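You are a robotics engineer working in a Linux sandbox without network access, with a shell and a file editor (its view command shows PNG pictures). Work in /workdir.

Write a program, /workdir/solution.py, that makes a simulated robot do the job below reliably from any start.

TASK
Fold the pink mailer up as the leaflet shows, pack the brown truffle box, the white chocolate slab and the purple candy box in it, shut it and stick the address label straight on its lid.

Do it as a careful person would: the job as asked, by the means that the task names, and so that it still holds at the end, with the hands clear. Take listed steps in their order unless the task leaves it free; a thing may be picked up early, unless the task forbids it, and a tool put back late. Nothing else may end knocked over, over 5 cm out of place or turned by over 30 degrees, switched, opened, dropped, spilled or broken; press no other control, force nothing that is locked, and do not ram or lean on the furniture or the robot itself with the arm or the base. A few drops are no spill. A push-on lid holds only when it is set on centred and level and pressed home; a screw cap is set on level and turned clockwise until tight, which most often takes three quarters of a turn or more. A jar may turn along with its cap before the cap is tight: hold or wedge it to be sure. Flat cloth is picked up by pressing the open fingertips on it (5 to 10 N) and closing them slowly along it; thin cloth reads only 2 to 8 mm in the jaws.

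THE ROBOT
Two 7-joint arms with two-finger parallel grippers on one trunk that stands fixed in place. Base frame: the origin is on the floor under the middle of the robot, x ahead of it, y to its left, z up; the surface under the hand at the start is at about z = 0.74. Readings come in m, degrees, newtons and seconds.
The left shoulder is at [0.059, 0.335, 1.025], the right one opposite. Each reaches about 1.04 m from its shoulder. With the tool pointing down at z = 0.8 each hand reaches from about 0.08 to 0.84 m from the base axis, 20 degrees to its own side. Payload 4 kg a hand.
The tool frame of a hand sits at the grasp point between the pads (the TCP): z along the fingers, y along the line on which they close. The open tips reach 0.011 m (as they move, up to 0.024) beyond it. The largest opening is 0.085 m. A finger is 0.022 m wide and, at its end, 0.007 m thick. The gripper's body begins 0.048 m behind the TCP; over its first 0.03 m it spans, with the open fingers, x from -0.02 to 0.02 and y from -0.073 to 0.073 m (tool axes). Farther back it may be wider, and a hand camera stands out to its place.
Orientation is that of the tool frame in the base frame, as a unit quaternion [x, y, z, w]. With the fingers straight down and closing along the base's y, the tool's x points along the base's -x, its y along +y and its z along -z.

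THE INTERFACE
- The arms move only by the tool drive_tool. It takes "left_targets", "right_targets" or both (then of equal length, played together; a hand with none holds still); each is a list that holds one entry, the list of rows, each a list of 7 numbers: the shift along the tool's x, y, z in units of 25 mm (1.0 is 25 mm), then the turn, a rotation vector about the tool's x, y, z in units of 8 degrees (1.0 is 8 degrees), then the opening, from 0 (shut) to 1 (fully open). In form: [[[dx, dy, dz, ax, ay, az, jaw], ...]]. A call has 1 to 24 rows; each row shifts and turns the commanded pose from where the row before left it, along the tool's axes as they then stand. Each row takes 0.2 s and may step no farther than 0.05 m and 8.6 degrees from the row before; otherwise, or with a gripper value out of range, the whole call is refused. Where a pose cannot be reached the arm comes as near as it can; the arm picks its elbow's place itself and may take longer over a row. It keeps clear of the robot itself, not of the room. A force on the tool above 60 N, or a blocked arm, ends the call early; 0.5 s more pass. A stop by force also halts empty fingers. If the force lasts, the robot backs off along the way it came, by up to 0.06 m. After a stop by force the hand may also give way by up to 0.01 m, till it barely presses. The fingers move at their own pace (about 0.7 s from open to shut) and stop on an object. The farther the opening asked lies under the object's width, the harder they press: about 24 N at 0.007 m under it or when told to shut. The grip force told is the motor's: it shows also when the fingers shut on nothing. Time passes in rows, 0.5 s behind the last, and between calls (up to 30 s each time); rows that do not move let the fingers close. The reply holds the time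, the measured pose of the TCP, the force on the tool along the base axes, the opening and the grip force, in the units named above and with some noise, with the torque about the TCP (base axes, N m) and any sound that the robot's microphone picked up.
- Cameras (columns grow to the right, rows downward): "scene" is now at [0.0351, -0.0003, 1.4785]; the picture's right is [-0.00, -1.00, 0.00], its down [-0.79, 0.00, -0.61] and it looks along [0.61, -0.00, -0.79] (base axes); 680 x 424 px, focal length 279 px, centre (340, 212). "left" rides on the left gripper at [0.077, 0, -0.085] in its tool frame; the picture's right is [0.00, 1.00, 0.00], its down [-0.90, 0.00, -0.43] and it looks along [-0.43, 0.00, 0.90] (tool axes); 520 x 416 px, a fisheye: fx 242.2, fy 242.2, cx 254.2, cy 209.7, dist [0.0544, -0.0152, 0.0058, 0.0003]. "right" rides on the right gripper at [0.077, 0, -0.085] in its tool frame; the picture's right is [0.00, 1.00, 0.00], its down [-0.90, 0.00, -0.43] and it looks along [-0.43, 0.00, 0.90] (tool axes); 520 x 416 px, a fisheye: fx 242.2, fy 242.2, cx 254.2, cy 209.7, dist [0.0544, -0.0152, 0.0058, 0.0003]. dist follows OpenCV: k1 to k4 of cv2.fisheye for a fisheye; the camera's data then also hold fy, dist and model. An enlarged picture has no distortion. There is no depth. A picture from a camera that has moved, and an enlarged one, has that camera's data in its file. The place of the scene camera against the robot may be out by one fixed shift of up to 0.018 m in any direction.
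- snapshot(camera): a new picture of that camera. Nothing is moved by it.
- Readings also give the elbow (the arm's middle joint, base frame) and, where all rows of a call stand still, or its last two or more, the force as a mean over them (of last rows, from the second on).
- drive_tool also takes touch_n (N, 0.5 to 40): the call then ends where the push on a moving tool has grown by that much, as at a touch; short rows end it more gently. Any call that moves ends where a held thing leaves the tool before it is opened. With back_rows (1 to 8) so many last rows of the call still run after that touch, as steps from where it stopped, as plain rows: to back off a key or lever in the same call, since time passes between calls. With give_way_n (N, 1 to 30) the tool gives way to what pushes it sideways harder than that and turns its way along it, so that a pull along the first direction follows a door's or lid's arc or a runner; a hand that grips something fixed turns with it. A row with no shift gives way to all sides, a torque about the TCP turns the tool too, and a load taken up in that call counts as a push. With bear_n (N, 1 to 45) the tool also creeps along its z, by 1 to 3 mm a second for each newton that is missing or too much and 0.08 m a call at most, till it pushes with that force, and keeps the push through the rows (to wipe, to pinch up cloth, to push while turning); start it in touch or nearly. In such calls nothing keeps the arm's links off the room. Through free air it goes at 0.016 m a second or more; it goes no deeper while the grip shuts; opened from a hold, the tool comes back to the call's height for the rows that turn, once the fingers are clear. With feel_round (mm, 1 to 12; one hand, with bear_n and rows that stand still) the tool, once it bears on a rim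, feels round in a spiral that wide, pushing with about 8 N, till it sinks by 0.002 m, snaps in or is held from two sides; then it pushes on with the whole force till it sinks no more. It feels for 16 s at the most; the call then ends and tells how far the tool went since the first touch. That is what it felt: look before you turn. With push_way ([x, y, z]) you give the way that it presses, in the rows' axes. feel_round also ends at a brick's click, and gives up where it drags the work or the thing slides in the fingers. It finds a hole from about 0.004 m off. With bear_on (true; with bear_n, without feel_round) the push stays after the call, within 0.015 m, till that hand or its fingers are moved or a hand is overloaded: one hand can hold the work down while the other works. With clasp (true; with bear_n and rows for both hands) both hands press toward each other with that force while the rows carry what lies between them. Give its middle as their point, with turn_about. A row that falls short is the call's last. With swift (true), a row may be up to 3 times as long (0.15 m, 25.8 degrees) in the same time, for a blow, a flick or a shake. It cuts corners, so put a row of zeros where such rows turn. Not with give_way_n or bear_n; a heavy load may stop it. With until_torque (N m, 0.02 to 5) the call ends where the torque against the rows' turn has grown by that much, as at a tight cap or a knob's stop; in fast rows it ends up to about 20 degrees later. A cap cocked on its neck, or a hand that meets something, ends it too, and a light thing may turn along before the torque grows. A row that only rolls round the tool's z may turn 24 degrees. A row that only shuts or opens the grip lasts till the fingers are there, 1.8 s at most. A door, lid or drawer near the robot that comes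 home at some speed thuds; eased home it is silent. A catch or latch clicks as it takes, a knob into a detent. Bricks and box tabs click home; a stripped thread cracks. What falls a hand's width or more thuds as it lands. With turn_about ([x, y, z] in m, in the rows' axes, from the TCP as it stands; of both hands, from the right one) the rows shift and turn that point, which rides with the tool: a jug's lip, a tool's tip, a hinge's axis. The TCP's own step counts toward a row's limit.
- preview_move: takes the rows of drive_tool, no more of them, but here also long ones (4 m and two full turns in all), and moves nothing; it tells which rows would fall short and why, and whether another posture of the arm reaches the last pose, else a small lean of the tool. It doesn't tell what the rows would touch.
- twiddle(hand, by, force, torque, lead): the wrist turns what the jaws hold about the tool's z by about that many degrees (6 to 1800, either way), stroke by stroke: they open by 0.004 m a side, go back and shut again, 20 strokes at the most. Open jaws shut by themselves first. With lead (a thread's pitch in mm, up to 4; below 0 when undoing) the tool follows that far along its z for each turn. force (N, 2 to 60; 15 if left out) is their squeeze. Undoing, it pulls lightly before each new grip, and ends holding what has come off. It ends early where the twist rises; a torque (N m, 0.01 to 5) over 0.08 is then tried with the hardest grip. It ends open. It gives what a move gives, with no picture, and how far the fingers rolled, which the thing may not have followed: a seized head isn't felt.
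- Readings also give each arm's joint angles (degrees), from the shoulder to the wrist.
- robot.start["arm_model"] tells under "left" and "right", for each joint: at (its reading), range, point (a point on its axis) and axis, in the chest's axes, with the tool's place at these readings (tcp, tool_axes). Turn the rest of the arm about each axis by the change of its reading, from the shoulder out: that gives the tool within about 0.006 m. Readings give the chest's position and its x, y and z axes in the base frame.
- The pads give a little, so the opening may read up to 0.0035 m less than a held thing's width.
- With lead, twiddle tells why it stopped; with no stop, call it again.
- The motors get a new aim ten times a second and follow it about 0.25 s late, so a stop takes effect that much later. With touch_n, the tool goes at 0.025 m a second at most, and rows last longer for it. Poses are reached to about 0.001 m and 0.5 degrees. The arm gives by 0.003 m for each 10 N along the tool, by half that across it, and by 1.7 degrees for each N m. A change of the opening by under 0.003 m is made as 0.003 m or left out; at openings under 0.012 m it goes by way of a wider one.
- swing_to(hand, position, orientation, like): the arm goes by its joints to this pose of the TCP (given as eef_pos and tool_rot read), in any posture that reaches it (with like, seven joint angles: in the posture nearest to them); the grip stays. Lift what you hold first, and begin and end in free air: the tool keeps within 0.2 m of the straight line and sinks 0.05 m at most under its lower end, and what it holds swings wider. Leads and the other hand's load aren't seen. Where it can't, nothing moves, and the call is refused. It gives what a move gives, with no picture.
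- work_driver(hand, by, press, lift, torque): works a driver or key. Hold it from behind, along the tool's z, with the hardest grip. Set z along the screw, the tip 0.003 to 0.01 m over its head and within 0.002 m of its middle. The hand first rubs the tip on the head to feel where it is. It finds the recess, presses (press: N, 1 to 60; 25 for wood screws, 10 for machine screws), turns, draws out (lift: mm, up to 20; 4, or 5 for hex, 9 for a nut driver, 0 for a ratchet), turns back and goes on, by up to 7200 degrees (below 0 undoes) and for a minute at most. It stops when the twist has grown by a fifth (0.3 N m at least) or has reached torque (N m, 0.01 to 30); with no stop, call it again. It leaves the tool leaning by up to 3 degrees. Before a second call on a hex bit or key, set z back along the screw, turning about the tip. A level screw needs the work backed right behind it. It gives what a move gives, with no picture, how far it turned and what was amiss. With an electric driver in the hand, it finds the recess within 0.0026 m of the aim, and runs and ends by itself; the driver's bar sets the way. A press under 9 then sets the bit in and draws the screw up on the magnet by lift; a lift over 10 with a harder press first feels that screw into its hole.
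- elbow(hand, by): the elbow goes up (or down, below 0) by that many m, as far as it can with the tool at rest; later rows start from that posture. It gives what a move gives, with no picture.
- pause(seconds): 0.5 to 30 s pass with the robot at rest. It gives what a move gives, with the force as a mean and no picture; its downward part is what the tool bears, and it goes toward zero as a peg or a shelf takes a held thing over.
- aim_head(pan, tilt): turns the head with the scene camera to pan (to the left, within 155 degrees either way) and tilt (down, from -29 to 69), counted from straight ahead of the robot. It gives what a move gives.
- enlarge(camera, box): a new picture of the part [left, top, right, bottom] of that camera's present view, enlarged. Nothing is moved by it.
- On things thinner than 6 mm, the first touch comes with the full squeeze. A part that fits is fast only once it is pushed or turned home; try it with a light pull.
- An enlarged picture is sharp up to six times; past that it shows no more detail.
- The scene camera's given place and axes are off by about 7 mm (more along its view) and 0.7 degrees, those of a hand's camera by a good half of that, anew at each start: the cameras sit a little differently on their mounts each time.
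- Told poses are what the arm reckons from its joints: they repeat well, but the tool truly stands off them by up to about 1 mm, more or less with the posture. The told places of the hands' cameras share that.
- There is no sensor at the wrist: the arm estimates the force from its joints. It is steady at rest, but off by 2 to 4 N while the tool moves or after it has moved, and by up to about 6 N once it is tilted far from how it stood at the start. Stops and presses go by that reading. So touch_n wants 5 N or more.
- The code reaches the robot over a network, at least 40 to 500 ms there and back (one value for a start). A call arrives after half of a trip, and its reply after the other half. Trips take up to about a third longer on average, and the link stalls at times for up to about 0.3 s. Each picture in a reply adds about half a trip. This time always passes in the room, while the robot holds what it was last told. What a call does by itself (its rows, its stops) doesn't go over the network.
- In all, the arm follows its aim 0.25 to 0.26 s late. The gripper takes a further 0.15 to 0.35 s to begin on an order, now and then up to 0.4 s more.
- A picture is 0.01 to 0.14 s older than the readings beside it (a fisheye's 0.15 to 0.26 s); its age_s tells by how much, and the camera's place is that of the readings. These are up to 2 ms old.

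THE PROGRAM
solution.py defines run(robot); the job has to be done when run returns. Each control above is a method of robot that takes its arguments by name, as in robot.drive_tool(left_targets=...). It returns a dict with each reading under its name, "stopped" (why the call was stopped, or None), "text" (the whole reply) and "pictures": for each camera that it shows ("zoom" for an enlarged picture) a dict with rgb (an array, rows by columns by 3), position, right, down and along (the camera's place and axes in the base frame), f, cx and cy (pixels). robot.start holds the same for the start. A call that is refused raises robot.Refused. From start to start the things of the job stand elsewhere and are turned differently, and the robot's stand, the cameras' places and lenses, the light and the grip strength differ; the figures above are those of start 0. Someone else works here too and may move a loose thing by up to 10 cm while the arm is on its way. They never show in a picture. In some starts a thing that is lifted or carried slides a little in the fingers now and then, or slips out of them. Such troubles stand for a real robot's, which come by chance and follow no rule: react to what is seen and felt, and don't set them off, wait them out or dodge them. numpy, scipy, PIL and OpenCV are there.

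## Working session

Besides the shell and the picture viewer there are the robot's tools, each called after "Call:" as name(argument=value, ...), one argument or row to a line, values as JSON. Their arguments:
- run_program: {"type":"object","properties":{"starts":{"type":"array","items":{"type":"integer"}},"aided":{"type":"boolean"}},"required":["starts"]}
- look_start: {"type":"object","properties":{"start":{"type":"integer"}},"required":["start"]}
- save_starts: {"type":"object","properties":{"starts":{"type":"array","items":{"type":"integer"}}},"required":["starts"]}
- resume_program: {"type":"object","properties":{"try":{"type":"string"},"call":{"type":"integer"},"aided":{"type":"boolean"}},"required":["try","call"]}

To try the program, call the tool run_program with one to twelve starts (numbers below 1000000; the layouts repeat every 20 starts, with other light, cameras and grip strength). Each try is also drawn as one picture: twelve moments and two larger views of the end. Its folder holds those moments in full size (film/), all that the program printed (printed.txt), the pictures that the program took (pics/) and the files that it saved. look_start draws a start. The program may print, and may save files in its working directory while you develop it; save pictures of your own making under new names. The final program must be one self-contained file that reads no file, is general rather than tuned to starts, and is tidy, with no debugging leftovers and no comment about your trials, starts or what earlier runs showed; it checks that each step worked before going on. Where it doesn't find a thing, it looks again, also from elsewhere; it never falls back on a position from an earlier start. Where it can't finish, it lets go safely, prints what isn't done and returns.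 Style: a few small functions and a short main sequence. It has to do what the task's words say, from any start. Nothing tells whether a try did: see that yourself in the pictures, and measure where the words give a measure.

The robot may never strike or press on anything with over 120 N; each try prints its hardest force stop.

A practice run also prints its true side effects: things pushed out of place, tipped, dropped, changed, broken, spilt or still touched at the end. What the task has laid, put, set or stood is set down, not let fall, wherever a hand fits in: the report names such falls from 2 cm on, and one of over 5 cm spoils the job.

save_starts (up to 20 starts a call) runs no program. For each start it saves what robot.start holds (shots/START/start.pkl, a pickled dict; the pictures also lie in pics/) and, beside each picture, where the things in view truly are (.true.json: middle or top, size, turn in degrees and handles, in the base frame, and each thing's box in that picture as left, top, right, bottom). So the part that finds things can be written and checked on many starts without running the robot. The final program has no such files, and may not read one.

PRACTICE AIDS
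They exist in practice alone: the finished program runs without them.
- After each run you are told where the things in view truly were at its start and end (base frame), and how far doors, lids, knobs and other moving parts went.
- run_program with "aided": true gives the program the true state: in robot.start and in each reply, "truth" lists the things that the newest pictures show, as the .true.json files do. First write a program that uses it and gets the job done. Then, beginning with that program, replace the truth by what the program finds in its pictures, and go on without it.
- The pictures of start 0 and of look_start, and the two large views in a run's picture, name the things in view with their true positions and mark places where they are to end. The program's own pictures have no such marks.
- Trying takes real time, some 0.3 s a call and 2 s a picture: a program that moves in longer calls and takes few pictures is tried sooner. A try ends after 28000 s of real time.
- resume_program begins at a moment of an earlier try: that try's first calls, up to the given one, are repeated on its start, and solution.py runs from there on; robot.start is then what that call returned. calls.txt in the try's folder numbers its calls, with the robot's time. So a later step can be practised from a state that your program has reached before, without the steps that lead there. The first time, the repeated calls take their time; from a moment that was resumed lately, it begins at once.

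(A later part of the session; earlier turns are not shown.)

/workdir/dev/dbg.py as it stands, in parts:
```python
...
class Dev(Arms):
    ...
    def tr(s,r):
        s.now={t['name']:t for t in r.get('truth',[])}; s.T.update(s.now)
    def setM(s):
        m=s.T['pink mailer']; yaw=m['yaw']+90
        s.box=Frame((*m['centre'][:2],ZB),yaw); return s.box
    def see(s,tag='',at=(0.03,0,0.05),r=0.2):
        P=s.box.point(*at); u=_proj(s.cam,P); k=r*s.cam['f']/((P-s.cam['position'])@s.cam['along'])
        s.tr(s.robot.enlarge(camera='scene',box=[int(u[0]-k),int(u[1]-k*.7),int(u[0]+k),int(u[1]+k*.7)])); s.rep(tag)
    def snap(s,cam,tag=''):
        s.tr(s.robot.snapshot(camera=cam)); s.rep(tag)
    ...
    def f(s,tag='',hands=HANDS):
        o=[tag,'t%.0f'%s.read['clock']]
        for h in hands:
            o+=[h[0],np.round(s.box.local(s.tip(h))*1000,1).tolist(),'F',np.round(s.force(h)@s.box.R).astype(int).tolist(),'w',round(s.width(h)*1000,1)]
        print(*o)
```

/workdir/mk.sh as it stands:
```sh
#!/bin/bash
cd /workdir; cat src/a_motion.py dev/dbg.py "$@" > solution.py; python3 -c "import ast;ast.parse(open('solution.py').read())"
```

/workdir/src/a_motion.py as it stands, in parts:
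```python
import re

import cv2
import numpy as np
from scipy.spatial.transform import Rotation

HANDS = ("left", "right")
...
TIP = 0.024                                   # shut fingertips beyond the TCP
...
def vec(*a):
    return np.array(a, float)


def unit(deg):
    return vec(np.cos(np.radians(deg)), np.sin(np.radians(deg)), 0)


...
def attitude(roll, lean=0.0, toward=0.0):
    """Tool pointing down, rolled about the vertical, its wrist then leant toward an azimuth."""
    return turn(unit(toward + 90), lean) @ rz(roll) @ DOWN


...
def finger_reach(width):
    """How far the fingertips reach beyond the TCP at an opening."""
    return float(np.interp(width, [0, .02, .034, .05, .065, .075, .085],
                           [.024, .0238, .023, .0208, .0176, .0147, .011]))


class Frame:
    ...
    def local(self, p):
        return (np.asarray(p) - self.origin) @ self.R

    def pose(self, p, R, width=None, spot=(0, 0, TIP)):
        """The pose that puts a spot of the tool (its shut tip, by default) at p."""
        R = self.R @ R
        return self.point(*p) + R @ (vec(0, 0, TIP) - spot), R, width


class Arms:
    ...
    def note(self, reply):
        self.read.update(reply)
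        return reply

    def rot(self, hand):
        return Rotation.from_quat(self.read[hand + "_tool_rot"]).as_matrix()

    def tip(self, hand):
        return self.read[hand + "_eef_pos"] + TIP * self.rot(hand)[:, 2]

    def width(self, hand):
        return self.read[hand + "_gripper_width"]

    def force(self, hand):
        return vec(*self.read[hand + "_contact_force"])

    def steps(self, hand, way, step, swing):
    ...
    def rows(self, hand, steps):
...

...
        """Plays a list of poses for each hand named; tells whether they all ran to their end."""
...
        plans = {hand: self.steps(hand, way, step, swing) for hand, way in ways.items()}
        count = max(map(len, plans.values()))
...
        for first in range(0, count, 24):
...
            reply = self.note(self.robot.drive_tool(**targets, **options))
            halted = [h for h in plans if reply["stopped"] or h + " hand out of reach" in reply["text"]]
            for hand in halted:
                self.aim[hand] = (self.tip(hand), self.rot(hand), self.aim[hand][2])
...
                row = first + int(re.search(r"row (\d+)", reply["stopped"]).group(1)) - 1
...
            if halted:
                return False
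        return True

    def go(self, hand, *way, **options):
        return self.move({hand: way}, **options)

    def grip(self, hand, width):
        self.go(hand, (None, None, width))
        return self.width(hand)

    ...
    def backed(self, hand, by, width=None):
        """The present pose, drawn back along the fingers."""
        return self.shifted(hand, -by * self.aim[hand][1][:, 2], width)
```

Call:
run_program(
  starts=[9,0,2,29],
  aided=true,
)

```text
start 9: the program ran to its end; ended at 20 s after 14 calls; force stops 0; side effects: parcel board is still touched; gift mailer is still touched; gift mailer front is still touched; picture: runs/021_start9/film.png
truly, at the start (base frame, m): pink mailer middle [0.549, -0.051, 0.749], turned 0.0 degrees; brown truffle box middle [0.639, 0.343, 0.757], turned 98.0 degrees; pink mailer inside top [0.549, -0.047, 0.751], turned 0.0 degrees; white chocolate slab middle [0.476, 0.308, 0.756], turned -105.0 degrees; purple candy box middle [0.374, 0.26, 0.757], turned 17.0 degrees; address label middle [0.513, -0.34, 0.824], turned -90.0 degrees; pink mailer front wall middle [0.55, -0.139, 0.749], turned to 0.0 degrees (shut 90.0, open 0.0); pink mailer left front ear middle [0.435, -0.138, 0.749], turned to -0.0 degrees (shut 90.0, open 0.0); parcel board middle [0.56, -0.02, 0.744], turned -90.0 degrees; pink mailer left outer wall middle [0.424, -0.052, 0.749], turned to -0.0 degrees (shut 90.0, open 0.0); pink mailer right front ear middle [0.665, -0.137, 0.749], turned to -0.0 degrees (shut 90.0, open 0.0); pink mailer left wall top middle [0.389, -0.052, 0.749], turned to -0.0 degrees (shut 90.0, open 0.0); pink mailer right outer wall middle [0.674, -0.05, 0.749], turned to 0.0 degrees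 (shut 90.0, open 0.0); pink mailer back wall middle [0.548, 0.037, 0.749], turned to -0.0 degrees (shut 90.0, open 0.0); label feeder middle [0.571, -0.34, 0.785], turned -90.0 degrees; pink mailer left back ear middle [0.433, 0.035, 0.749], turned to 0.0 degrees (shut 90.0, open 0.0)
truly, at the end (base frame, m): pink mailer middle [0.55, -0.045, 0.749], turned 1.0 degrees; brown truffle box middle [0.639, 0.343, 0.757], turned 98.0 degrees; pink mailer inside top [0.55, -0.041, 0.751], turned 1.0 degrees; white chocolate slab middle [0.476, 0.308, 0.756], turned -105.0 degrees; purple candy box middle [0.374, 0.26, 0.757], turned 17.0 degrees; address label middle [0.513, -0.34, 0.824], turned -90.0 degrees; pink mailer front wall middle [0.551, -0.132, 0.749], turned to 0.0 degrees (shut 90.0, open 0.0); parcel board middle [0.56, -0.02, 0.744], turned -90.0 degrees; pink mailer right front ear middle [0.666, -0.13, 0.75], turned to 0.0 degrees (shut 90.0, open 0.0); pink mailer right outer wall middle [0.675, -0.043, 0.749], turned to 0.0 degrees (shut 90.0, open 0.0); pink mailer back wall middle [0.549, 0.043, 0.749], turned to -0.0 degrees (shut 90.0, open 0.0); pink mailer right back ear middle [0.664, 0.043, 0.75], turned to 0.0 degrees (shut 90.0, open 0.0); pink mailer right wall top middle [0.709, -0.043, 0.749], turned to -0.0 degrees (shut 90.0, open 0.0); pink mailer left front ear middle [0.436, -0.133, 0.75], turned to 0.0 degrees (shut 90.0, open 0.0); pink mailer left outer wall middle [0.425, -0.046, 0.749], turned to 0.0 degrees (shut 90.0, open 0.0); pink mailer right inner wall middle [0.744, -0.043, 0.749], turned to -0.0 degrees (shut 90.0, open 0.0)
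truly, parts that move: pink mailer front wall turns from 90 (shut) to 0 (open) degrees: 0 at the start, 0 to 1.3 on the way, 0 at the end; pink mailer left front ear turns from 90 (shut) to 0 (open) degrees: -0 at the start, -0 to -0 on the way, 0 at the end; pink mailer left outer wall turns from 90 (shut) to 0 (open) degrees: -0 at the start, -0 to -0 on the way, 0 at the end; pink mailer right front ear turns from 90 (shut) to 0 (open) degrees: -0 at the start, -0 to -0 on the way, 0 at the end; pink mailer left wall top turns from 90 (shut) to 0 (open) degrees: -0 at the start, -0 to -0 on the way, -0 at the end; pink mailer right outer wall turns from 90 (shut) to 0 (open) degrees: 0 at the start, 0 to 0 on the way, 0 at the end; pink mailer back wall turns from 90 (shut) to 0 (open) degrees: -0 at the start, -0 to -0 on the way, -0 at the end; pink mailer left back ear turns from 90 (shut) to 0 (open) degrees: 0 at the start, 0 to 0 on the way, 0 at the end
press t8 l [-10.6, -30.5, 8.5] F [7, 6, 24] w 0.0 r [-103.6, -29.7, 11.1] F [1, 0, -1] w 45.1
8 0.0002 down x-125.1 z0.9 F[0, 1, 0] lean8.0 w45.1 | push x-117.6 z0.4 F[-10, 2, 1] lean7.2 w46.7
8 -0.002 down x-124.5 z0.7 F[2, 2, 3] lean8.0 w45.1 | push x-118.0 z0.3 F[-11, 4, 2] lean7.1 w46.7
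3 -0.0005 down x-125.2 z0.4 F[0, 1, 1] lean3.1 w45.1 | push x-118.3 z0.3 F[-12, 2, 2] lean2.3 w46.4
NOTE stopped in row 2 (right hand): the held thing left the tool; the commanded pose is now the measured one []
3 -0.0025 down x-123.7 z4.8 F[2, 0, -2] lean2.9 w44.8 | push x-111.2 z2.8 F[-6, 0, 8] lean2.4 w45.6
15 -0.001 down x-124.0 z1.1 F[1, 2, 3] lean15.2 w44.8 | push x-112.0 z1.5 F[-4, 0, 3] lean14.7 w45.6

start 0: the program ran to its end; ended at 19 s after 14 calls; force stops 0; side effects: parcel board is still touched; gift mailer is still touched; gift mailer front is still touched; picture: runs/021_start0/film.png
truly, at the start (base frame, m): pink mailer middle [0.515, -0.07, 0.749], turned -90.0 degrees; brown truffle box middle [0.516, 0.278, 0.757], turned -104.0 degrees; pink mailer inside top [0.519, -0.07, 0.751], turned -90.0 degrees; white chocolate slab middle [0.74, 0.191, 0.756], turned -23.0 degrees; purple candy box middle [0.744, 0.277, 0.757], turned 39.0 degrees; address label middle [0.563, -0.39, 0.824], turned -90.0 degrees; pink mailer front wall middle [0.427, -0.07, 0.749], turned to 0.0 degrees (shut 90.0, open 0.0); pink mailer left inner wall middle [0.515, 0.124, 0.749], turned to -0.0 degrees (shut 90.0, open 0.0); pink mailer right front ear middle [0.428, -0.185, 0.749], turned to -0.0 degrees (shut 90.0, open 0.0); pink mailer right outer wall middle [0.515, -0.195, 0.749], turned to 0.0 degrees (shut 90.0, open 0.0); pink mailer left wall top middle [0.515, 0.09, 0.749], turned to -0.0 degrees (shut 90.0, open 0.0); pink mailer right wall top middle [0.515, -0.23, 0.749], turned to -0.0 degrees (shut 90.0, open 0.0); pink mailer left outer wall middle [0.515, 0.055, 0.749], turned to 0.0 degrees (shut 90.0, open 0.0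); pink mailer right inner wall middle [0.515, -0.264, 0.749], turned to -0.0 degrees (shut 90.0, open 0.0); pink mailer left front ear middle [0.428, 0.045, 0.749], turned to -0.0 degrees (shut 90.0, open 0.0); pink mailer back wall middle [0.603, -0.07, 0.749], turned to -0.0 degrees (shut 90.0, open 0.0)
truly, at the end (base frame, m): pink mailer middle [0.522, -0.07, 0.749], turned -90.0 degrees; brown truffle box middle [0.516, 0.278, 0.757], turned -104.0 degrees; pink mailer inside top [0.526, -0.07, 0.751], turned -90.0 degrees; white chocolate slab middle [0.74, 0.191, 0.756], turned -23.0 degrees; purple candy box middle [0.744, 0.277, 0.757], turned 39.0 degrees; address label middle [0.563, -0.39, 0.824], turned -90.0 degrees; pink mailer front wall middle [0.434, -0.07, 0.75], turned to 0.1 degrees (shut 90.0, open 0.0); pink mailer right front ear middle [0.437, -0.185, 0.75], turned to 0.1 degrees (shut 90.0, open 0.0); pink mailer back wall middle [0.61, -0.069, 0.749], turned to 0.0 degrees (shut 90.0, open 0.0); parcel board middle [0.61, -0.07, 0.744], turned -90.0 degrees; pink mailer right outer wall middle [0.523, -0.195, 0.75], turned to 0.1 degrees (shut 90.0, open 0.0); pink mailer right back ear middle [0.61, -0.184, 0.75], turned to 0.1 degrees (shut 90.0, open 0.0); pink mailer right wall top middle [0.524, -0.23, 0.75], turned to 0.0 degrees (shut 90.0, open 0.0); pink mailer left outer wall middle [0.521, 0.055, 0.75], turned to 0.0 degrees (shut 90.0, open 0.0); pink mailer left front ear middle [0.435, 0.045, 0.75], turned to 0.1 degrees (shut 90.0, open 0.0); pink mailer left back ear middle [0.608, 0.046, 0.75], turned to 0.0 degrees (shut 90.0, open 0.0)
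truly, parts that move: pink mailer front wall turns from 90 (shut) to 0 (open) degrees: 0 at the start, 0 to 1 on the way, 0.1 at the end; pink mailer left inner wall turns from 90 (shut) to 0 (open) degrees: -0 at the start, -0 to -0 on the way, -0 at the end; pink mailer right front ear turns from 90 (shut) to 0 (open) degrees: -0 at the start, -0 to 0.1 on the way, 0.1 at the end; pink mailer right outer wall turns from 90 (shut) to 0 (open) degrees: 0 at the start, 0 to 0.1 on the way, 0.1 at the end; pink mailer left wall top turns from 90 (shut) to 0 (open) degrees: -0 at the start, -0 to -0 on the way, -0 at the end; pink mailer right wall top turns from 90 (shut) to 0 (open) degrees: -0 at the start, -0 to -0 on the way, 0 at the end; pink mailer left outer wall turns from 90 (shut) to 0 (open) degrees: 0 at the start, 0 to 0 on the way, 0 at the end; pink mailer right inner wall turns from 90 (shut) to 0 (open) degrees: -0 at the start, -0 to -0 on the way, -0 at the end
press t5 l [-10.7, -30.7, 7.7] F [-6, 9, 24] w 0.0 r [-104.0, -29.8, 11.1] F [1, -2, 0] w 45.1
8 0.0002 down x-125.1 z0.9 F[1, -1, 2] lean8.3 w45.1 | push x-117.2 z0.5 F[-12, -1, 3] lean7.0 w47.5
8 -0.002 down x-125.8 z0.5 F[0, -2, 3] lean8.1 w45.6 | push x-116.8 z0.4 F[-12, -1, 6] lean6.8 w48.1
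3 -0.0005 down x-125.1 z0.5 F[0, 1, 0] lean3.2 w45.1 | push x-117.1 z0.6 F[-14, -1, 3] lean2.2 w47.5
NOTE stopped in row 2 (right hand): the held thing left the tool; the commanded pose is now the measured one []
3 -0.0025 down x-125.1 z0.7 F[0, 0, 0] lean3.2 w44.0 | push x-111.6 z0.3 F[-5, -1, 7] lean2.7 w46.4
NOTE stopped in row 3 (right hand): the held thing left the tool; the commanded pose is now the measured one []
15 -0.001 down x-123.9 z4.6 F[-1, -2, -2] lean14.7 w44.0 | push x-111.3 z1.1 F[-5, -2, 4] lean14.6 w45.1

start 2: the program ran to its end; ended at 18 s after 14 calls; force stops 0; side effects: parcel board is still touched; gift mailer is still touched; gift mailer front is still touched; picture: runs/021_start2/film.png
truly, at the start (base frame, m): pink mailer middle [0.515, -0.07, 0.749], turned -90.0 degrees; brown truffle box middle [0.588, 0.251, 0.757], turned 85.0 degrees; pink mailer inside top [0.519, -0.07, 0.751], turned -90.0 degrees; white chocolate slab middle [0.424, 0.239, 0.756], turned -162.0 degrees; purple candy box middle [0.726, 0.225, 0.757], turned -26.0 degrees; address label middle [0.563, -0.39, 0.824], turned -90.0 degrees; pink mailer right outer wall middle [0.515, -0.195, 0.749], turned to 0.0 degrees (shut 90.0, open 0.0); pink mailer right wall top middle [0.515, -0.23, 0.749], turned to -0.0 degrees (shut 90.0, open 0.0); pink mailer right inner wall middle [0.515, -0.264, 0.749], turned to -0.0 degrees (shut 90.0, open 0.0); pink mailer right front ear middle [0.428, -0.185, 0.749], turned to -0.0 degrees (shut 90.0, open 0.0); pink mailer right back ear middle [0.602, -0.185, 0.749], turned to 0.0 degrees (shut 90.0, open 0.0); pink mailer front wall middle [0.427, -0.07, 0.749], turned to 0.0 degrees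 (shut 90.0, open 0.0); pink mailer back wall middle [0.603, -0.07, 0.749], turned to -0.0 degrees (shut 90.0, open 0.0); parcel board middle [0.61, -0.07, 0.744], turned -90.0 degrees; pink mailer left inner wall middle [0.515, 0.124, 0.749], turned to -0.0 degrees (shut 90.0, open 0.0); pink mailer right lid wing middle [0.69, -0.175, 0.749], turned to 0.0 degrees (shut 90.0, open 0.0)
truly, at the end (base frame, m): pink mailer middle [0.519, -0.07, 0.749], turned -90.0 degrees; brown truffle box middle [0.588, 0.251, 0.757], turned 85.0 degrees; pink mailer inside top [0.523, -0.07, 0.751], turned -90.0 degrees; white chocolate slab middle [0.424, 0.239, 0.756], turned -162.0 degrees; purple candy box middle [0.726, 0.225, 0.757], turned -26.0 degrees; address label middle [0.563, -0.39, 0.824], turned -90.0 degrees; pink mailer front wall middle [0.432, -0.07, 0.749], turned to 0.0 degrees (shut 90.0, open 0.0); pink mailer right front ear middle [0.433, -0.185, 0.75], turned to 0.1 degrees (shut 90.0, open 0.0); pink mailer back wall middle [0.608, -0.07, 0.749], turned to -0.0 degrees (shut 90.0, open 0.0); parcel board middle [0.61, -0.07, 0.744], turned -90.0 degrees; pink mailer right outer wall middle [0.52, -0.195, 0.749], turned to 0.0 degrees (shut 90.0, open 0.0); pink mailer right back ear middle [0.606, -0.185, 0.75], turned to 0.1 degrees (shut 90.0, open 0.0); pink mailer left outer wall middle [0.519, 0.055, 0.75], turned to 0.0 degrees (shut 90.0, open 0.0); pink mailer right wall top middle [0.52, -0.23, 0.749], turned to -0.0 degrees (shut 90.0, open 0.0); pink mailer left front ear middle [0.433, 0.045, 0.75], turned to 0.1 degrees (shut 90.0, open 0.0); pink mailer left back ear middle [0.606, 0.045, 0.75], turned to 0.0 degrees (shut 90.0, open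 0.0)
truly, parts that move: pink mailer right outer wall turns from 90 (shut) to 0 (open) degrees: 0 at the start, 0 to 0 on the way, 0 at the end; pink mailer right wall top turns from 90 (shut) to 0 (open) degrees: -0 at the start, -0 to -0 on the way, -0 at the end; pink mailer right inner wall turns from 90 (shut) to 0 (open) degrees: -0 at the start, -0 to -0 on the way, -0 at the end; pink mailer right front ear turns from 90 (shut) to 0 (open) degrees: -0 at the start, -0 to 0.1 on the way, 0.1 at the end; pink mailer right back ear turns from 90 (shut) to 0 (open) degrees: 0 at the start, 0 to 0.1 on the way, 0.1 at the end; pink mailer front wall turns from 90 (shut) to 0 (open) degrees: 0 at the start, 0 to 0.6 on the way, 0 at the end; pink mailer back wall turns from 90 (shut) to 0 (open) degrees: -0 at the start, -0 to -0 on the way, -0 at the end; pink mailer left inner wall turns from 90 (shut) to 0 (open) degrees: -0 at the start, -0 to -0 on the way, -0 at the end
press t6 l [-9.8, -29.3, 8.8] F [-7, 8, 28] w 0.0 r [-103.9, -30.6, 10.7] F [0, 1, 1] w 45.2
8 0.0002 down x-125.1 z1.3 F[-2, 0, 2] lean8.1 w45.2 | push x-116.3 z1.0 F[-12, 1, 4] lean7.1 w47.5
8 -0.002 down x-125.0 z0.8 F[-1, -2, 7] lean8.1 w45.5 | push x-116.4 z0.7 F[-11, 0, 7] lean6.9 w47.9
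3 -0.0005 down x-125.0 z1.0 F[-2, 0, 6] lean3.0 w45.5 | push x-117.1 z0.6 F[-14, -1, 7] lean2.3 w46.9
NOTE stopped in row 2 (right hand): the held thing left the tool; the commanded pose is now the measured one []
3 -0.0025 down x-125.1 z1.2 F[-1, 1, 2] lean3.2 w43.9 | push x-113.3 z0.6 F[-12, -1, 9] lean2.3 w47.2
NOTE stopped in row 3 (right hand): the held thing left the tool; the commanded pose is now the measured one []
15 -0.001 down x-123.7 z3.2 F[1, 1, 0] lean15.0 w43.9 | push x-112.7 z1.6 F[-9, 0, 10] lean14.1 w45.9

start 29: the program ran to its end; ended at 23 s after 14 calls; force stops 0; side effects: parcel board is still touched; gift mailer is still touched; gift mailer front is still touched; picture: runs/021_start29/film.png
truly, at the start (base frame, m): pink mailer middle [0.549, -0.051, 0.749], turned 0.0 degrees; brown truffle box middle [0.639, 0.343, 0.757], turned 98.0 degrees; pink mailer inside top [0.549, -0.047, 0.751], turned 0.0 degrees; white chocolate slab middle [0.476, 0.308, 0.756], turned -105.0 degrees; purple candy box middle [0.374, 0.26, 0.757], turned 17.0 degrees; address label middle [0.513, -0.34, 0.824], turned -90.0 degrees; pink mailer tuck flap middle [0.547, 0.206, 0.749], turned to 0.0 degrees (shut 90.0, open 0.0); pink mailer lid middle [0.548, 0.124, 0.749], turned to 0.0 degrees (shut 90.0, open 0.0); pink mailer left lid wing middle [0.443, 0.123, 0.749], turned to 0.0 degrees (shut 90.0, open 0.0); pink mailer right lid wing middle [0.653, 0.125, 0.749], turned to 0.0 degrees (shut 90.0, open 0.0); pink mailer back wall middle [0.548, 0.037, 0.749], turned to -0.0 degrees (shut 90.0, open 0.0); pink mailer left front ear middle [0.435, -0.138, 0.749], turned to -0.0 degrees (shut 90.0, open 0.0); pink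 mailer left back ear middle [0.433, 0.035, 0.749], turned to 0.0 degrees (shut 90.0, open 0.0); pink mailer left outer wall middle [0.424, -0.052, 0.749], turned to -0.0 degrees (shut 90.0, open 0.0); pink mailer left wall top middle [0.389, -0.052, 0.749], turned to -0.0 degrees (shut 90.0, open 0.0); pink mailer front wall middle [0.55, -0.138, 0.749], turned to 0.0 degrees (shut 90.0, open 0.0)
truly, at the end (base frame, m): pink mailer middle [0.55, -0.044, 0.749], turned 1.0 degrees; brown truffle box middle [0.639, 0.343, 0.757], turned 98.0 degrees; pink mailer inside top [0.55, -0.04, 0.751], turned 1.0 degrees; white chocolate slab middle [0.476, 0.308, 0.756], turned -105.0 degrees; purple candy box middle [0.374, 0.26, 0.757], turned 17.0 degrees; address label middle [0.513, -0.34, 0.824], turned -90.0 degrees; pink mailer front wall middle [0.551, -0.131, 0.749], turned to 0.0 degrees (shut 90.0, open 0.0); parcel board middle [0.56, -0.02, 0.744], turned -90.0 degrees; pink mailer right front ear middle [0.666, -0.129, 0.75], turned to 0.0 degrees (shut 90.0, open 0.0); pink mailer right outer wall middle [0.675, -0.042, 0.749], turned to -0.0 degrees (shut 90.0, open 0.0); pink mailer back wall middle [0.549, 0.045, 0.749], turned to -0.0 degrees (shut 90.0, open 0.0); pink mailer right back ear middle [0.664, 0.044, 0.75], turned to 0.0 degrees (shut 90.0, open 0.0); pink mailer right wall top middle [0.71, -0.042, 0.749], turned to 0.0 degrees (shut 90.0, open 0.0); pink mailer left front ear middle [0.436, -0.131, 0.75], turned to 0.0 degrees (shut 90.0, open 0.0); pink mailer left outer wall middle [0.425, -0.045, 0.75], turned to 0.0 degrees (shut 90.0, open 0.0); pink mailer right inner wall middle [0.744, -0.042, 0.75], turned to 0.0 degrees (shut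 90.0, open 0.0)
truly, parts that move: pink mailer tuck flap turns from 90 (shut) to 0 (open) degrees: 0 at the start, 0 to 0 on the way, 0 at the end; pink mailer lid turns from 90 (shut) to 0 (open) degrees: 0 at the start, 0 to 0 on the way, 0 at the end; pink mailer left lid wing turns from 90 (shut) to 0 (open) degrees: 0 at the start, 0 to 0 on the way, 0 at the end; pink mailer right lid wing turns from 90 (shut) to 0 (open) degrees: 0 at the start, 0 to 0 on the way, 0 at the end; pink mailer back wall turns from 90 (shut) to 0 (open) degrees: -0 at the start, -0 to -0 on the way, -0 at the end; pink mailer left front ear turns from 90 (shut) to 0 (open) degrees: -0 at the start, -0 to -0 on the way, 0 at the end; pink mailer left back ear turns from 90 (shut) to 0 (open) degrees: 0 at the start, 0 to 0 on the way, 0 at the end; pink mailer left outer wall turns from 90 (shut) to 0 (open) degrees: -0 at the start, -0 to -0 on the way, 0 at the end
press t8 l [-10.8, -30.2, 7.7] F [5, 6, 23] w 0.0 r [-103.2, -29.3, 10.7] F [0, 0, -1] w 45.2
8 0.0002 down x-124.8 z1.1 F[0, 0, 2] lean7.8 w45.2 | push x-116.8 z0.8 F[-11, 2, 1] lean7.0 w47.5
8 -0.002 down x-124.6 z1.0 F[0, 2, 4] lean7.8 w45.2 | push x-116.9 z0.6 F[-10, 2, 4] lean6.9 w47.5
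3 -0.0005 down x-125.5 z0.4 F[-1, 0, 2] lean3.0 w45.2 | push x-117.4 z0.4 F[-13, 2, 3] lean2.3 w47.9
NOTE stopped in row 2 (right hand): the held thing left the tool; the commanded pose is now the measured one []
3 -0.0025 down x-124.3 z0.8 F[0, 2, 2] lean3.0 w44.9 | push x-112.0 z0.5 F[-6, 2, 6] lean2.6 w46.5
NOTE stopped in row 3 (right hand): the held thing left the tool; the commanded pose is now the measured one []
15 -0.001 down x-123.5 z4.3 F[2, -1, -1] lean14.4 w44.9 | push x-110.9 z1.4 F[-4, 0, 2] lean14.5 w45.5
```

```bash
cd /workdir; cat > dev/times.sh <<'EOF'
for d in $(ls -d runs/* | tail -${1:-1}); do s=$(stat -c %Y $d/solution.py); p=$(stat -c %Y $d/printed.txt); f=$(stat -c %Y $d/film); echo $d $(date -d @$s +%T) run $((p-s))s film $((f-p))s calls $(wc -l < $d/calls.txt) pics $(ls $d/pics/*.png | wc -l) sim $(tail -1 $d/calls.txt); done
EOF
bash dev/times.sh 4
```

```text
runs/021_start0 02:09:48 run 65s film 47s calls 14 pics 4 sim 14 18.9 s drive_tool
runs/021_start2 02:09:48 run 60s film 62s calls 14 pics 4 sim 14 17.5 s drive_tool
runs/021_start29 02:09:47 run 72s film 61s calls 14 pics 4 sim 14 23.1 s drive_tool
runs/021_start9 02:09:47 run 66s film 63s calls 14 pics 4 sim 14 19.9 s drive_tool
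```

```bash
cd /workdir
python3 - <<'EOF'
s=open('src/a_motion.py').read()
i=s.index("    def move(self"); j=s.index("    def go(self")
s=s[:i]+'''    def move(self, ways, step=0.04, carrying=False, **options):
        """Plays a list of poses for each hand named; tells whether they all ran to their end."""
        swing = 20 if options.get("swift") else 7.5
        plans = {hand: self.steps(hand, way, step, swing) for hand, way in ways.items()}
        count = max(map(len, plans.values()))
        plans = {hand: plan + plan[-1:] * (count - len(plan)) for hand, plan in plans.items()}
        for first in range(0, count, 24):
            targets = {hand + "_targets": [self.rows(hand, plan[first:first + 24])] for hand, plan in plans.items()}
            reply = self.note(self.robot.drive_tool(**targets, **options))
            halted = [h for h in plans if reply["stopped"] or h + " hand out of reach" in reply["text"]]
            for hand in halted:
                self.aim[hand] = (self.tip(hand), self.rot(hand), self.aim[hand][2])
            if "left the tool" in (reply["stopped"] or "") and not carrying:
                row = first + int(re.search(r"row (\\d+)", reply["stopped"]).group(1)) - 1
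                return self.move({hand: plan[row:] for hand, plan in plans.items()}, step, **options)
            if halted:
                return False
        return True

'''+s[j:]
s=s.replace("import numpy as np\nimport cv2","import re\n\nimport cv2\nimport numpy as np")
open('src/a_motion.py','w').write(s)
EOF
cat > dev/e.py <<'EOF'
def fly(a,**ways):
    return a.move({h:list(w)+[w[-1]] for h,w in ways.items()},step=0.1,swift=True)
def park(h): return vec(0.42,0.42 if h=='left' else -0.42,1.05),attitude(0 if h=='right' else 90),0
def front_wall(a,B,peak):
    H,Wk='left','right'
    w=0.045; Y=-0.03
    RH=attitude(180,35,0); RW=lambda lean: attitude(90,lean,180)
    spot=vec(0,w/2,finger_reach(w))
    P=lambda x,z,lean=4:B.pose((x,Y,z),RW(lean),w,spot)
    fly(a,**{H:[B.pose((0.02,Y,0.15),RH,0),B.pose((-0.01,Y,0.04),RH,0)],Wk:[P(-0.14,0.15),P(-0.126,0.03)]})
    a.move({H:[B.pose((-0.01,Y,z),RH,0) for z in (0.012,0.002,-0.008)],Wk:[P(-0.126,z) for z in (0.008,0.002,-0.001)]})
    a.go(Wk,P(-0.108,-0.001),step=0.006); a.f('edge')
    def arc(t):
        L=np.interp(t,[0,40,80],[0.0515,0.0515,0.045]); l=np.interp(t,[0,20],[4,10]); t=np.radians(t)
        return P(-0.0565-L*np.cos(t),min(0.038,0.054*np.sin(t)),l)
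    def pin(t,r=0.03,width=0,dz=0.0):
        return B.pose((-0.0565-r*np.cos(np.radians(t)),Y,0.0015+dz+r*np.sin(np.radians(t))),RW(90-t),width)
    a.go(Wk,*[arc(t) for t in (5,10,16,24,32,42,54,66,76)]); a.f('up')
    a.go(Wk,pin(90,width=0.02),step=0.01); a.grip(Wk,0); a.f('pinch')
    fly(a,left=[a.backed(H,0.06),park(H)])
    a.go(Wk,*[pin(t,dz=-0.002*min(1,(t-90)/20)) for t in np.linspace(90,peak,9)[1:]]); a.f(peak,[Wk]); a.snap('right','peak')
    a.go(Wk,*[pin(t,dz=-0.001) for t in np.linspace(peak,90,8)[1:]],pin(90,width=0.025),pin(90,width=0.025),pin(90,width=0.025),pin(90,0.1,0.025)); a.snap('right','rest')
def chain(b,l,f,d):
    p=vec(0.0565,0.0015)
    for L,t in ((0.0635,b),(0.109,b+l),(d,b+l+f)): p=p+L*unit(t)[:2]
    return p
def back_wall(a,B,push,peak):
    H,Wk='right','left'; w=0.045; Y=0.03
    RH=attitude(-90,40,90); RW=lambda lean: attitude(90,lean,0)
    def P(x,z,lean=4,s=0): return B.pose((x,Y,z),RW(lean),w,vec(0,-w/2,finger_reach(w)-s))
    fly(a,**{H:[B.pose((0,0.14,0.15),RH,0),B.pose((0,0.115,0.04),RH,0)],Wk:[P(0.3,0.15),P(0.292,0.03)]})
    a.move({H:[B.pose((0,0.115,z),RH,0) for z in (0.012,0.002,-0.007)],Wk:[P(0.292,z) for z in (0.008,0.002,-0.001)]})
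    a.go(Wk,P(0.285-push,-0.001),step=0.006); a.f('edge')
    def lift(t):
        x,z=chain(10*t,12*t,20*t,0.056)
        return P(x-push*np.interp(t,[0,.5,1],[1,1,0]),z,4+44*t,np.interp(t,[0,.4,1],[0.002,0.008,0.025]))
    a.go(Wk,*[lift(t) for t in np.linspace(0,1,11)[1:]]); a.f('lift'); a.snap('left','lift')
    def pin(b,l,f,width=0):
        x,z=chain(b,l,f,0.028); return B.pose((x,Y,z),RW(90-b-l-f),width)
    a.go(Wk,pin(10,12,20,0.02),step=0.01); a.grip(Wk,0); a.f('pinch')
    a.go(Wk,*[pin(10+88*t,12+3*t,20-30*t) for t in np.linspace(0,1,13)[1:]]); a.f('swing'); a.see('swing')
    a.go(Wk,*[pin(b,15,-10) for b in (88,78,68)]); a.grip(Wk,0.03)
    def Q(t,gap=0.0,r=0.052):
        lean=np.interp(t,[60,90,140],[68,55,30]); n=unit(t-90); p=vec(0.0565,0.0015,0)+r*unit(t)+(0.0075+gap)*n
        return B.pose((p[0],0.04,p[1]),RW(lean),0,vec(0,0,TIP-0.005))
    fly(a,left=[a.backed(Wk,0.06),B.pose((0.3,0.04,0.22),RW(50),0),B.pose((0.25,0.04,0.1),RW(68),0)]); a.see('rest1')
    a.go(Wk,Q(52,0.01),*[Q(t) for t in np.linspace(56,peak,13)]); a.f('peak'); a.see('peak')
    a.go(Wk,*[Q(t) for t in np.linspace(peak,80,8)[1:]],B.pose((0.2,0.04,0.1),RW(60),0)); a.see('rest')
    fly(a,right=[a.backed(H,0.05),B.pose((0,0.2,0.25),RH,0),park(H)],left=[B.pose((0.25,0.04,0.25),RW(30),0),park(Wk)]); a.see('end')
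def run(robot):
    a=Dev(robot); B=a.box
    front_wall(a,B,142)
    a.see('front'); B=a.setM()
    back_wall(a,B,0.007,146)
EOF
./mk.sh dev/e.py
```

```text
(no output)
```

Call:
run_program(
  starts=[9],
  aided=true,
)

```text
start 9: the program ran to its end; ended at 61 s after 34 calls; force stops 0; side effects: none; picture: runs/022_start9/film.png
truly, at the start (base frame, m): pink mailer middle [0.549, -0.051, 0.749], turned 0.0 degrees; brown truffle box middle [0.639, 0.343, 0.757], turned 98.0 degrees; pink mailer inside top [0.549, -0.047, 0.751], turned 0.0 degrees; white chocolate slab middle [0.476, 0.308, 0.756], turned -105.0 degrees; purple candy box middle [0.374, 0.26, 0.757], turned 17.0 degrees; address label middle [0.513, -0.34, 0.824], turned -90.0 degrees; pink mailer front wall middle [0.55, -0.139, 0.749], turned to 0.0 degrees (shut 90.0, open 0.0); pink mailer left front ear middle [0.435, -0.138, 0.749], turned to -0.0 degrees (shut 90.0, open 0.0); parcel board middle [0.56, -0.02, 0.744], turned -90.0 degrees; pink mailer left outer wall middle [0.424, -0.052, 0.749], turned to -0.0 degrees (shut 90.0, open 0.0); pink mailer right front ear middle [0.665, -0.137, 0.749], turned to -0.0 degrees (shut 90.0, open 0.0); pink mailer left wall top middle [0.389, -0.052, 0.749], turned to -0.0 degrees (shut 90.0, open 0.0); pink mailer right outer wall middle [0.674, -0.05, 0.749], turned to 0.0 degrees (shut 90.0, open 0.0); pink mailer back wall middle [0.548, 0.037, 0.749], turned to -0.0 degrees (shut 90.0, open 0.0); label feeder middle [0.571, -0.34, 0.785], turned -90.0 degrees; pink mailer left back ear middle [0.433, 0.035, 0.749], turned to 0.0 degrees (shut 90.0, open 0.0)
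truly, at the end (base frame, m): pink mailer middle [0.55, -0.05, 0.749], turned 0.0 degrees; brown truffle box middle [0.639, 0.343, 0.757], turned 98.0 degrees; pink mailer inside top [0.55, -0.046, 0.751], turned 0.0 degrees; white chocolate slab middle [0.476, 0.308, 0.756], turned -105.0 degrees; purple candy box middle [0.374, 0.26, 0.757], turned 17.0 degrees; address label middle [0.513, -0.34, 0.824], turned -90.0 degrees; label feeder middle [0.571, -0.34, 0.785], turned -90.0 degrees; pink mailer tuck flap middle [0.55, 0.208, 0.749], turned to -0.0 degrees (shut 90.0, open 0.0); pink mailer left front ear middle [0.436, -0.137, 0.75], turned to 0.0 degrees (shut 90.0, open 0.0); pink mailer left lid wing middle [0.445, 0.125, 0.75], turned to 0.0 degrees (shut 90.0, open 0.0)
truly, parts that move: pink mailer front wall turns from 90 (shut) to 0 (open) degrees: 0 at the start, 0 to 0.1 on the way, 0.1 at the end; pink mailer left front ear turns from 90 (shut) to 0 (open) degrees: -0 at the start, -0 to -0 on the way, 0 at the end; pink mailer left outer wall turns from 90 (shut) to 0 (open) degrees: -0 at the start, -0.1 to -0 on the way, -0.1 at the end; pink mailer right front ear turns from 90 (shut) to 0 (open) degrees: -0 at the start, -0 to -0 on the way, 0 at the end; pink mailer left wall top turns from 90 (shut) to 0 (open) degrees: -0 at the start, -0 to 0.8 on the way, 0.8 at the end; pink mailer right outer wall turns from 90 (shut) to 0 (open) degrees: 0 at the start, 0 to 0 on the way, 0 at the end; pink mailer back wall turns from 90 (shut) to 0 (open) degrees: -0 at the start, -0 to -0 on the way, 0 at the end; pink mailer left back ear turns from 90 (shut) to 0 (open) degrees: 0 at the start, 0 to 0 on the way, 0 at the end
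edge t10 l [-11.2, -31.0, 8.5] F [6, 5, 22] w 0.0 r [-95.9, -29.3, -1.0] F [-12, 2, 3] w 45.6
NOTE stopped in row 3 (right hand): the held thing left the tool; the commanded pose is now the measured one []
up t13 l [-10.7, -31.6, 8.9] F [1, -2, 2] w 0.0 r [-45.5, -30.6, 39.8] F [1, 0, -1] w 44.5
pinch t16 l [-10.7, -31.6, 8.9] F [1, -2, 3] w 0.0 r [-57.4, -30.4, 32.2] F [2, 0, -1] w 0.0
142 t22 r [-33.2, -30.8, 19.2] F [-1, -1, 0] w 0.0
 SEE peak [0.549, -0.05, 0.749] 0.0 0 BW=0 FW=0 LFE=0 LOW=0 RBE=0 RFE=0 RIW=-0 ROW=0 RWT=-0
 SEE rest [0.549, -0.05, 0.749] 0.0 0 BW=0 FW=0 LFE=0 LOW=0 RBE=0 RFE=0 RIW=-0 ROW=0 RWT=-0
 SEE front [0.549, -0.05, 0.749] 0.0 0 BW=0 FW=0 LFE=0 LOW=0 RBE=0 RFE=0 RIW=-0 ROW=0 RWT=-0
edge t34 l [254.5, 27.9, 11.1] F [-2, -2, -2] w 45.6 r [-0.5, 113.7, 9.2] F [-4, 9, 37] w 0.0
lift t37 l [226.4, 28.5, 101.7] F [-2, -1, -1] w 45.6 r [-0.3, 113.5, 9.2] F [-4, 9, 37] w 0.0
 SEE lift [0.549, -0.05, 0.75] 0.0 0 BW=0 LBE=0 LFE=0 LIW=-0 LLW=0 LOW=-0 LWT=1 L=-0 TF=-0
pinch t39 l [240.4, 28.3, 84.3] F [-1, -2, 0] w 0.0 r [-0.2, 113.3, 9.2] F [-4, 9, 37] w 0.0
swing t42 l [0.7, 29.1, 207.8] F [-1, -1, -2] w 0.0 r [0.1, 112.9, 9.1] F [-3, 8, 37] w 0.0
 SEE swing [0.55, -0.05, 0.75] 0.0 0 BW=0 FW=0 LBE=0 LFE=0 LIW=-0 LLW=0 LOW=-0 LWT=1 L=-0
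 SEE rest1 [0.55, -0.05, 0.75] 0.0 0 BW=0 FW=0 LBE=0 LFE=0 LIW=-0 LOW=-0 LWT=1 L=-0 TF=-0
peak t53 l [14.1, 37.7, 47.7] F [-2, -2, -3] w 0.0 r [0.6, 112.3, 9.1] F [-2, 7, 36] w 0.0
 SEE peak [0.55, -0.05, 0.75] 0.0 0 BW=0 FW=0 LBE=0 LFE=0 LIW=-0 LLW=0 LOW=-0 LWT=1 L=-0
 SEE rest [0.55, -0.05, 0.75] 0.0 0 BW=0 LBE=0 LFE=0 LIW=-0 LLW=0 LOW=-0 LWT=1 L=-0 TF=-0
 SEE end [0.55, -0.05, 0.749] 0.0 0 LFE=0 LLW=0 TF=-0
```

```bash
cd /workdir
python3 - <<'EOF'
s=open('src/a_motion.py').read()
s=s.replace('''            halted = [h for h in plans if reply["stopped"] or h + " hand out of reach" in reply["text"]]
''','''            halted = [h for h in HANDS if reply["stopped"] or h + " hand out of reach" in reply["text"]]
''')
open('src/a_motion.py','w').write(s)
EOF
cp dev/e.py dev/e_walls.py
cat > dev/e.py <<'EOF'
def run(robot):
    a=Dev(robot); B=a.box
    H,Wk='left','right'
    if abs(B.yaw)>45: RH=attitude(180,35,0)
    else: RH=attitude(90,35,70)
    RW=lambda lean: attitude(90 if abs(B.yaw)>45 else -90,lean,180)
    Y=-0.03; w=0.045
    spot=lambda: vec(0,w/2*(1 if abs(B.yaw)>45 else -1),finger_reach(w))
    P=lambda x,z,lean=8:B.pose((x,Y,z),RW(lean),w,spot())
    a.move({H:[B.pose((0.02,Y+.05,0.15),RH,0),B.pose((-0.01,Y,0.04),RH,0)],Wk:[P(-0.14,0.15),P(-0.126,0.04)]},step=0.09,swift=True)
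    def g(t):
        p=B.local(a.tip(Wk)+a.rot(Wk)@(spot()-vec(0,0,TIP)))
        return '%s x%.1f z%.1f F%s w%.1f'%(t,p[0]*1e3,p[2]*1e3,np.round(a.force(Wk)@B.R).astype(int).tolist(),a.width(Wk)*1e3)
    for lean,z0,push,w,ang in ((8,-0.001,0.011,0.045,(5,10,15,20)),(11,-0.002,0.011,0.045,(5,10,15,20)),(6,-0.001,0.011,0.045,(5,10,15,20)),(8,-0.001,0.008,0.045,(5,10,15,20)),(8,-0.001,0.011,0.02,(5,10,15,20)),(8,-0.001,0.011,0.045,(2,4,7,11,15,20))):
        a.move({H:[B.pose((-0.01,Y,z),RH,0) for z in (0.012,0.002,-0.008)],Wk:[P(-0.127,0.02,lean),P(-0.125,0.006,lean),P(-0.125,z0,lean)]})
        L=0.0625-push
        a.go(Wk,P(-0.0565-L,z0,lean),step=0.006); o=[g('push')]
        a.go(Wk,*[P(-0.0565-L*np.cos(np.radians(t)),0.054*np.sin(np.radians(t)),lean) for t in ang]); o.append(g('up'))
        a.tr(robot.snapshot(camera='right')); B=a.setM()
        print(lean,z0,push,w,len(ang),' | '.join(o),'FW',a.now.get('pink mailer front wall',{}).get('now'))
        a.go(Wk,P(-0.0565-L,0.003,lean),P(-0.127,0.003,lean),step=0.008)
EOF
./mk.sh dev/e.py
```

```text
(no output)
```

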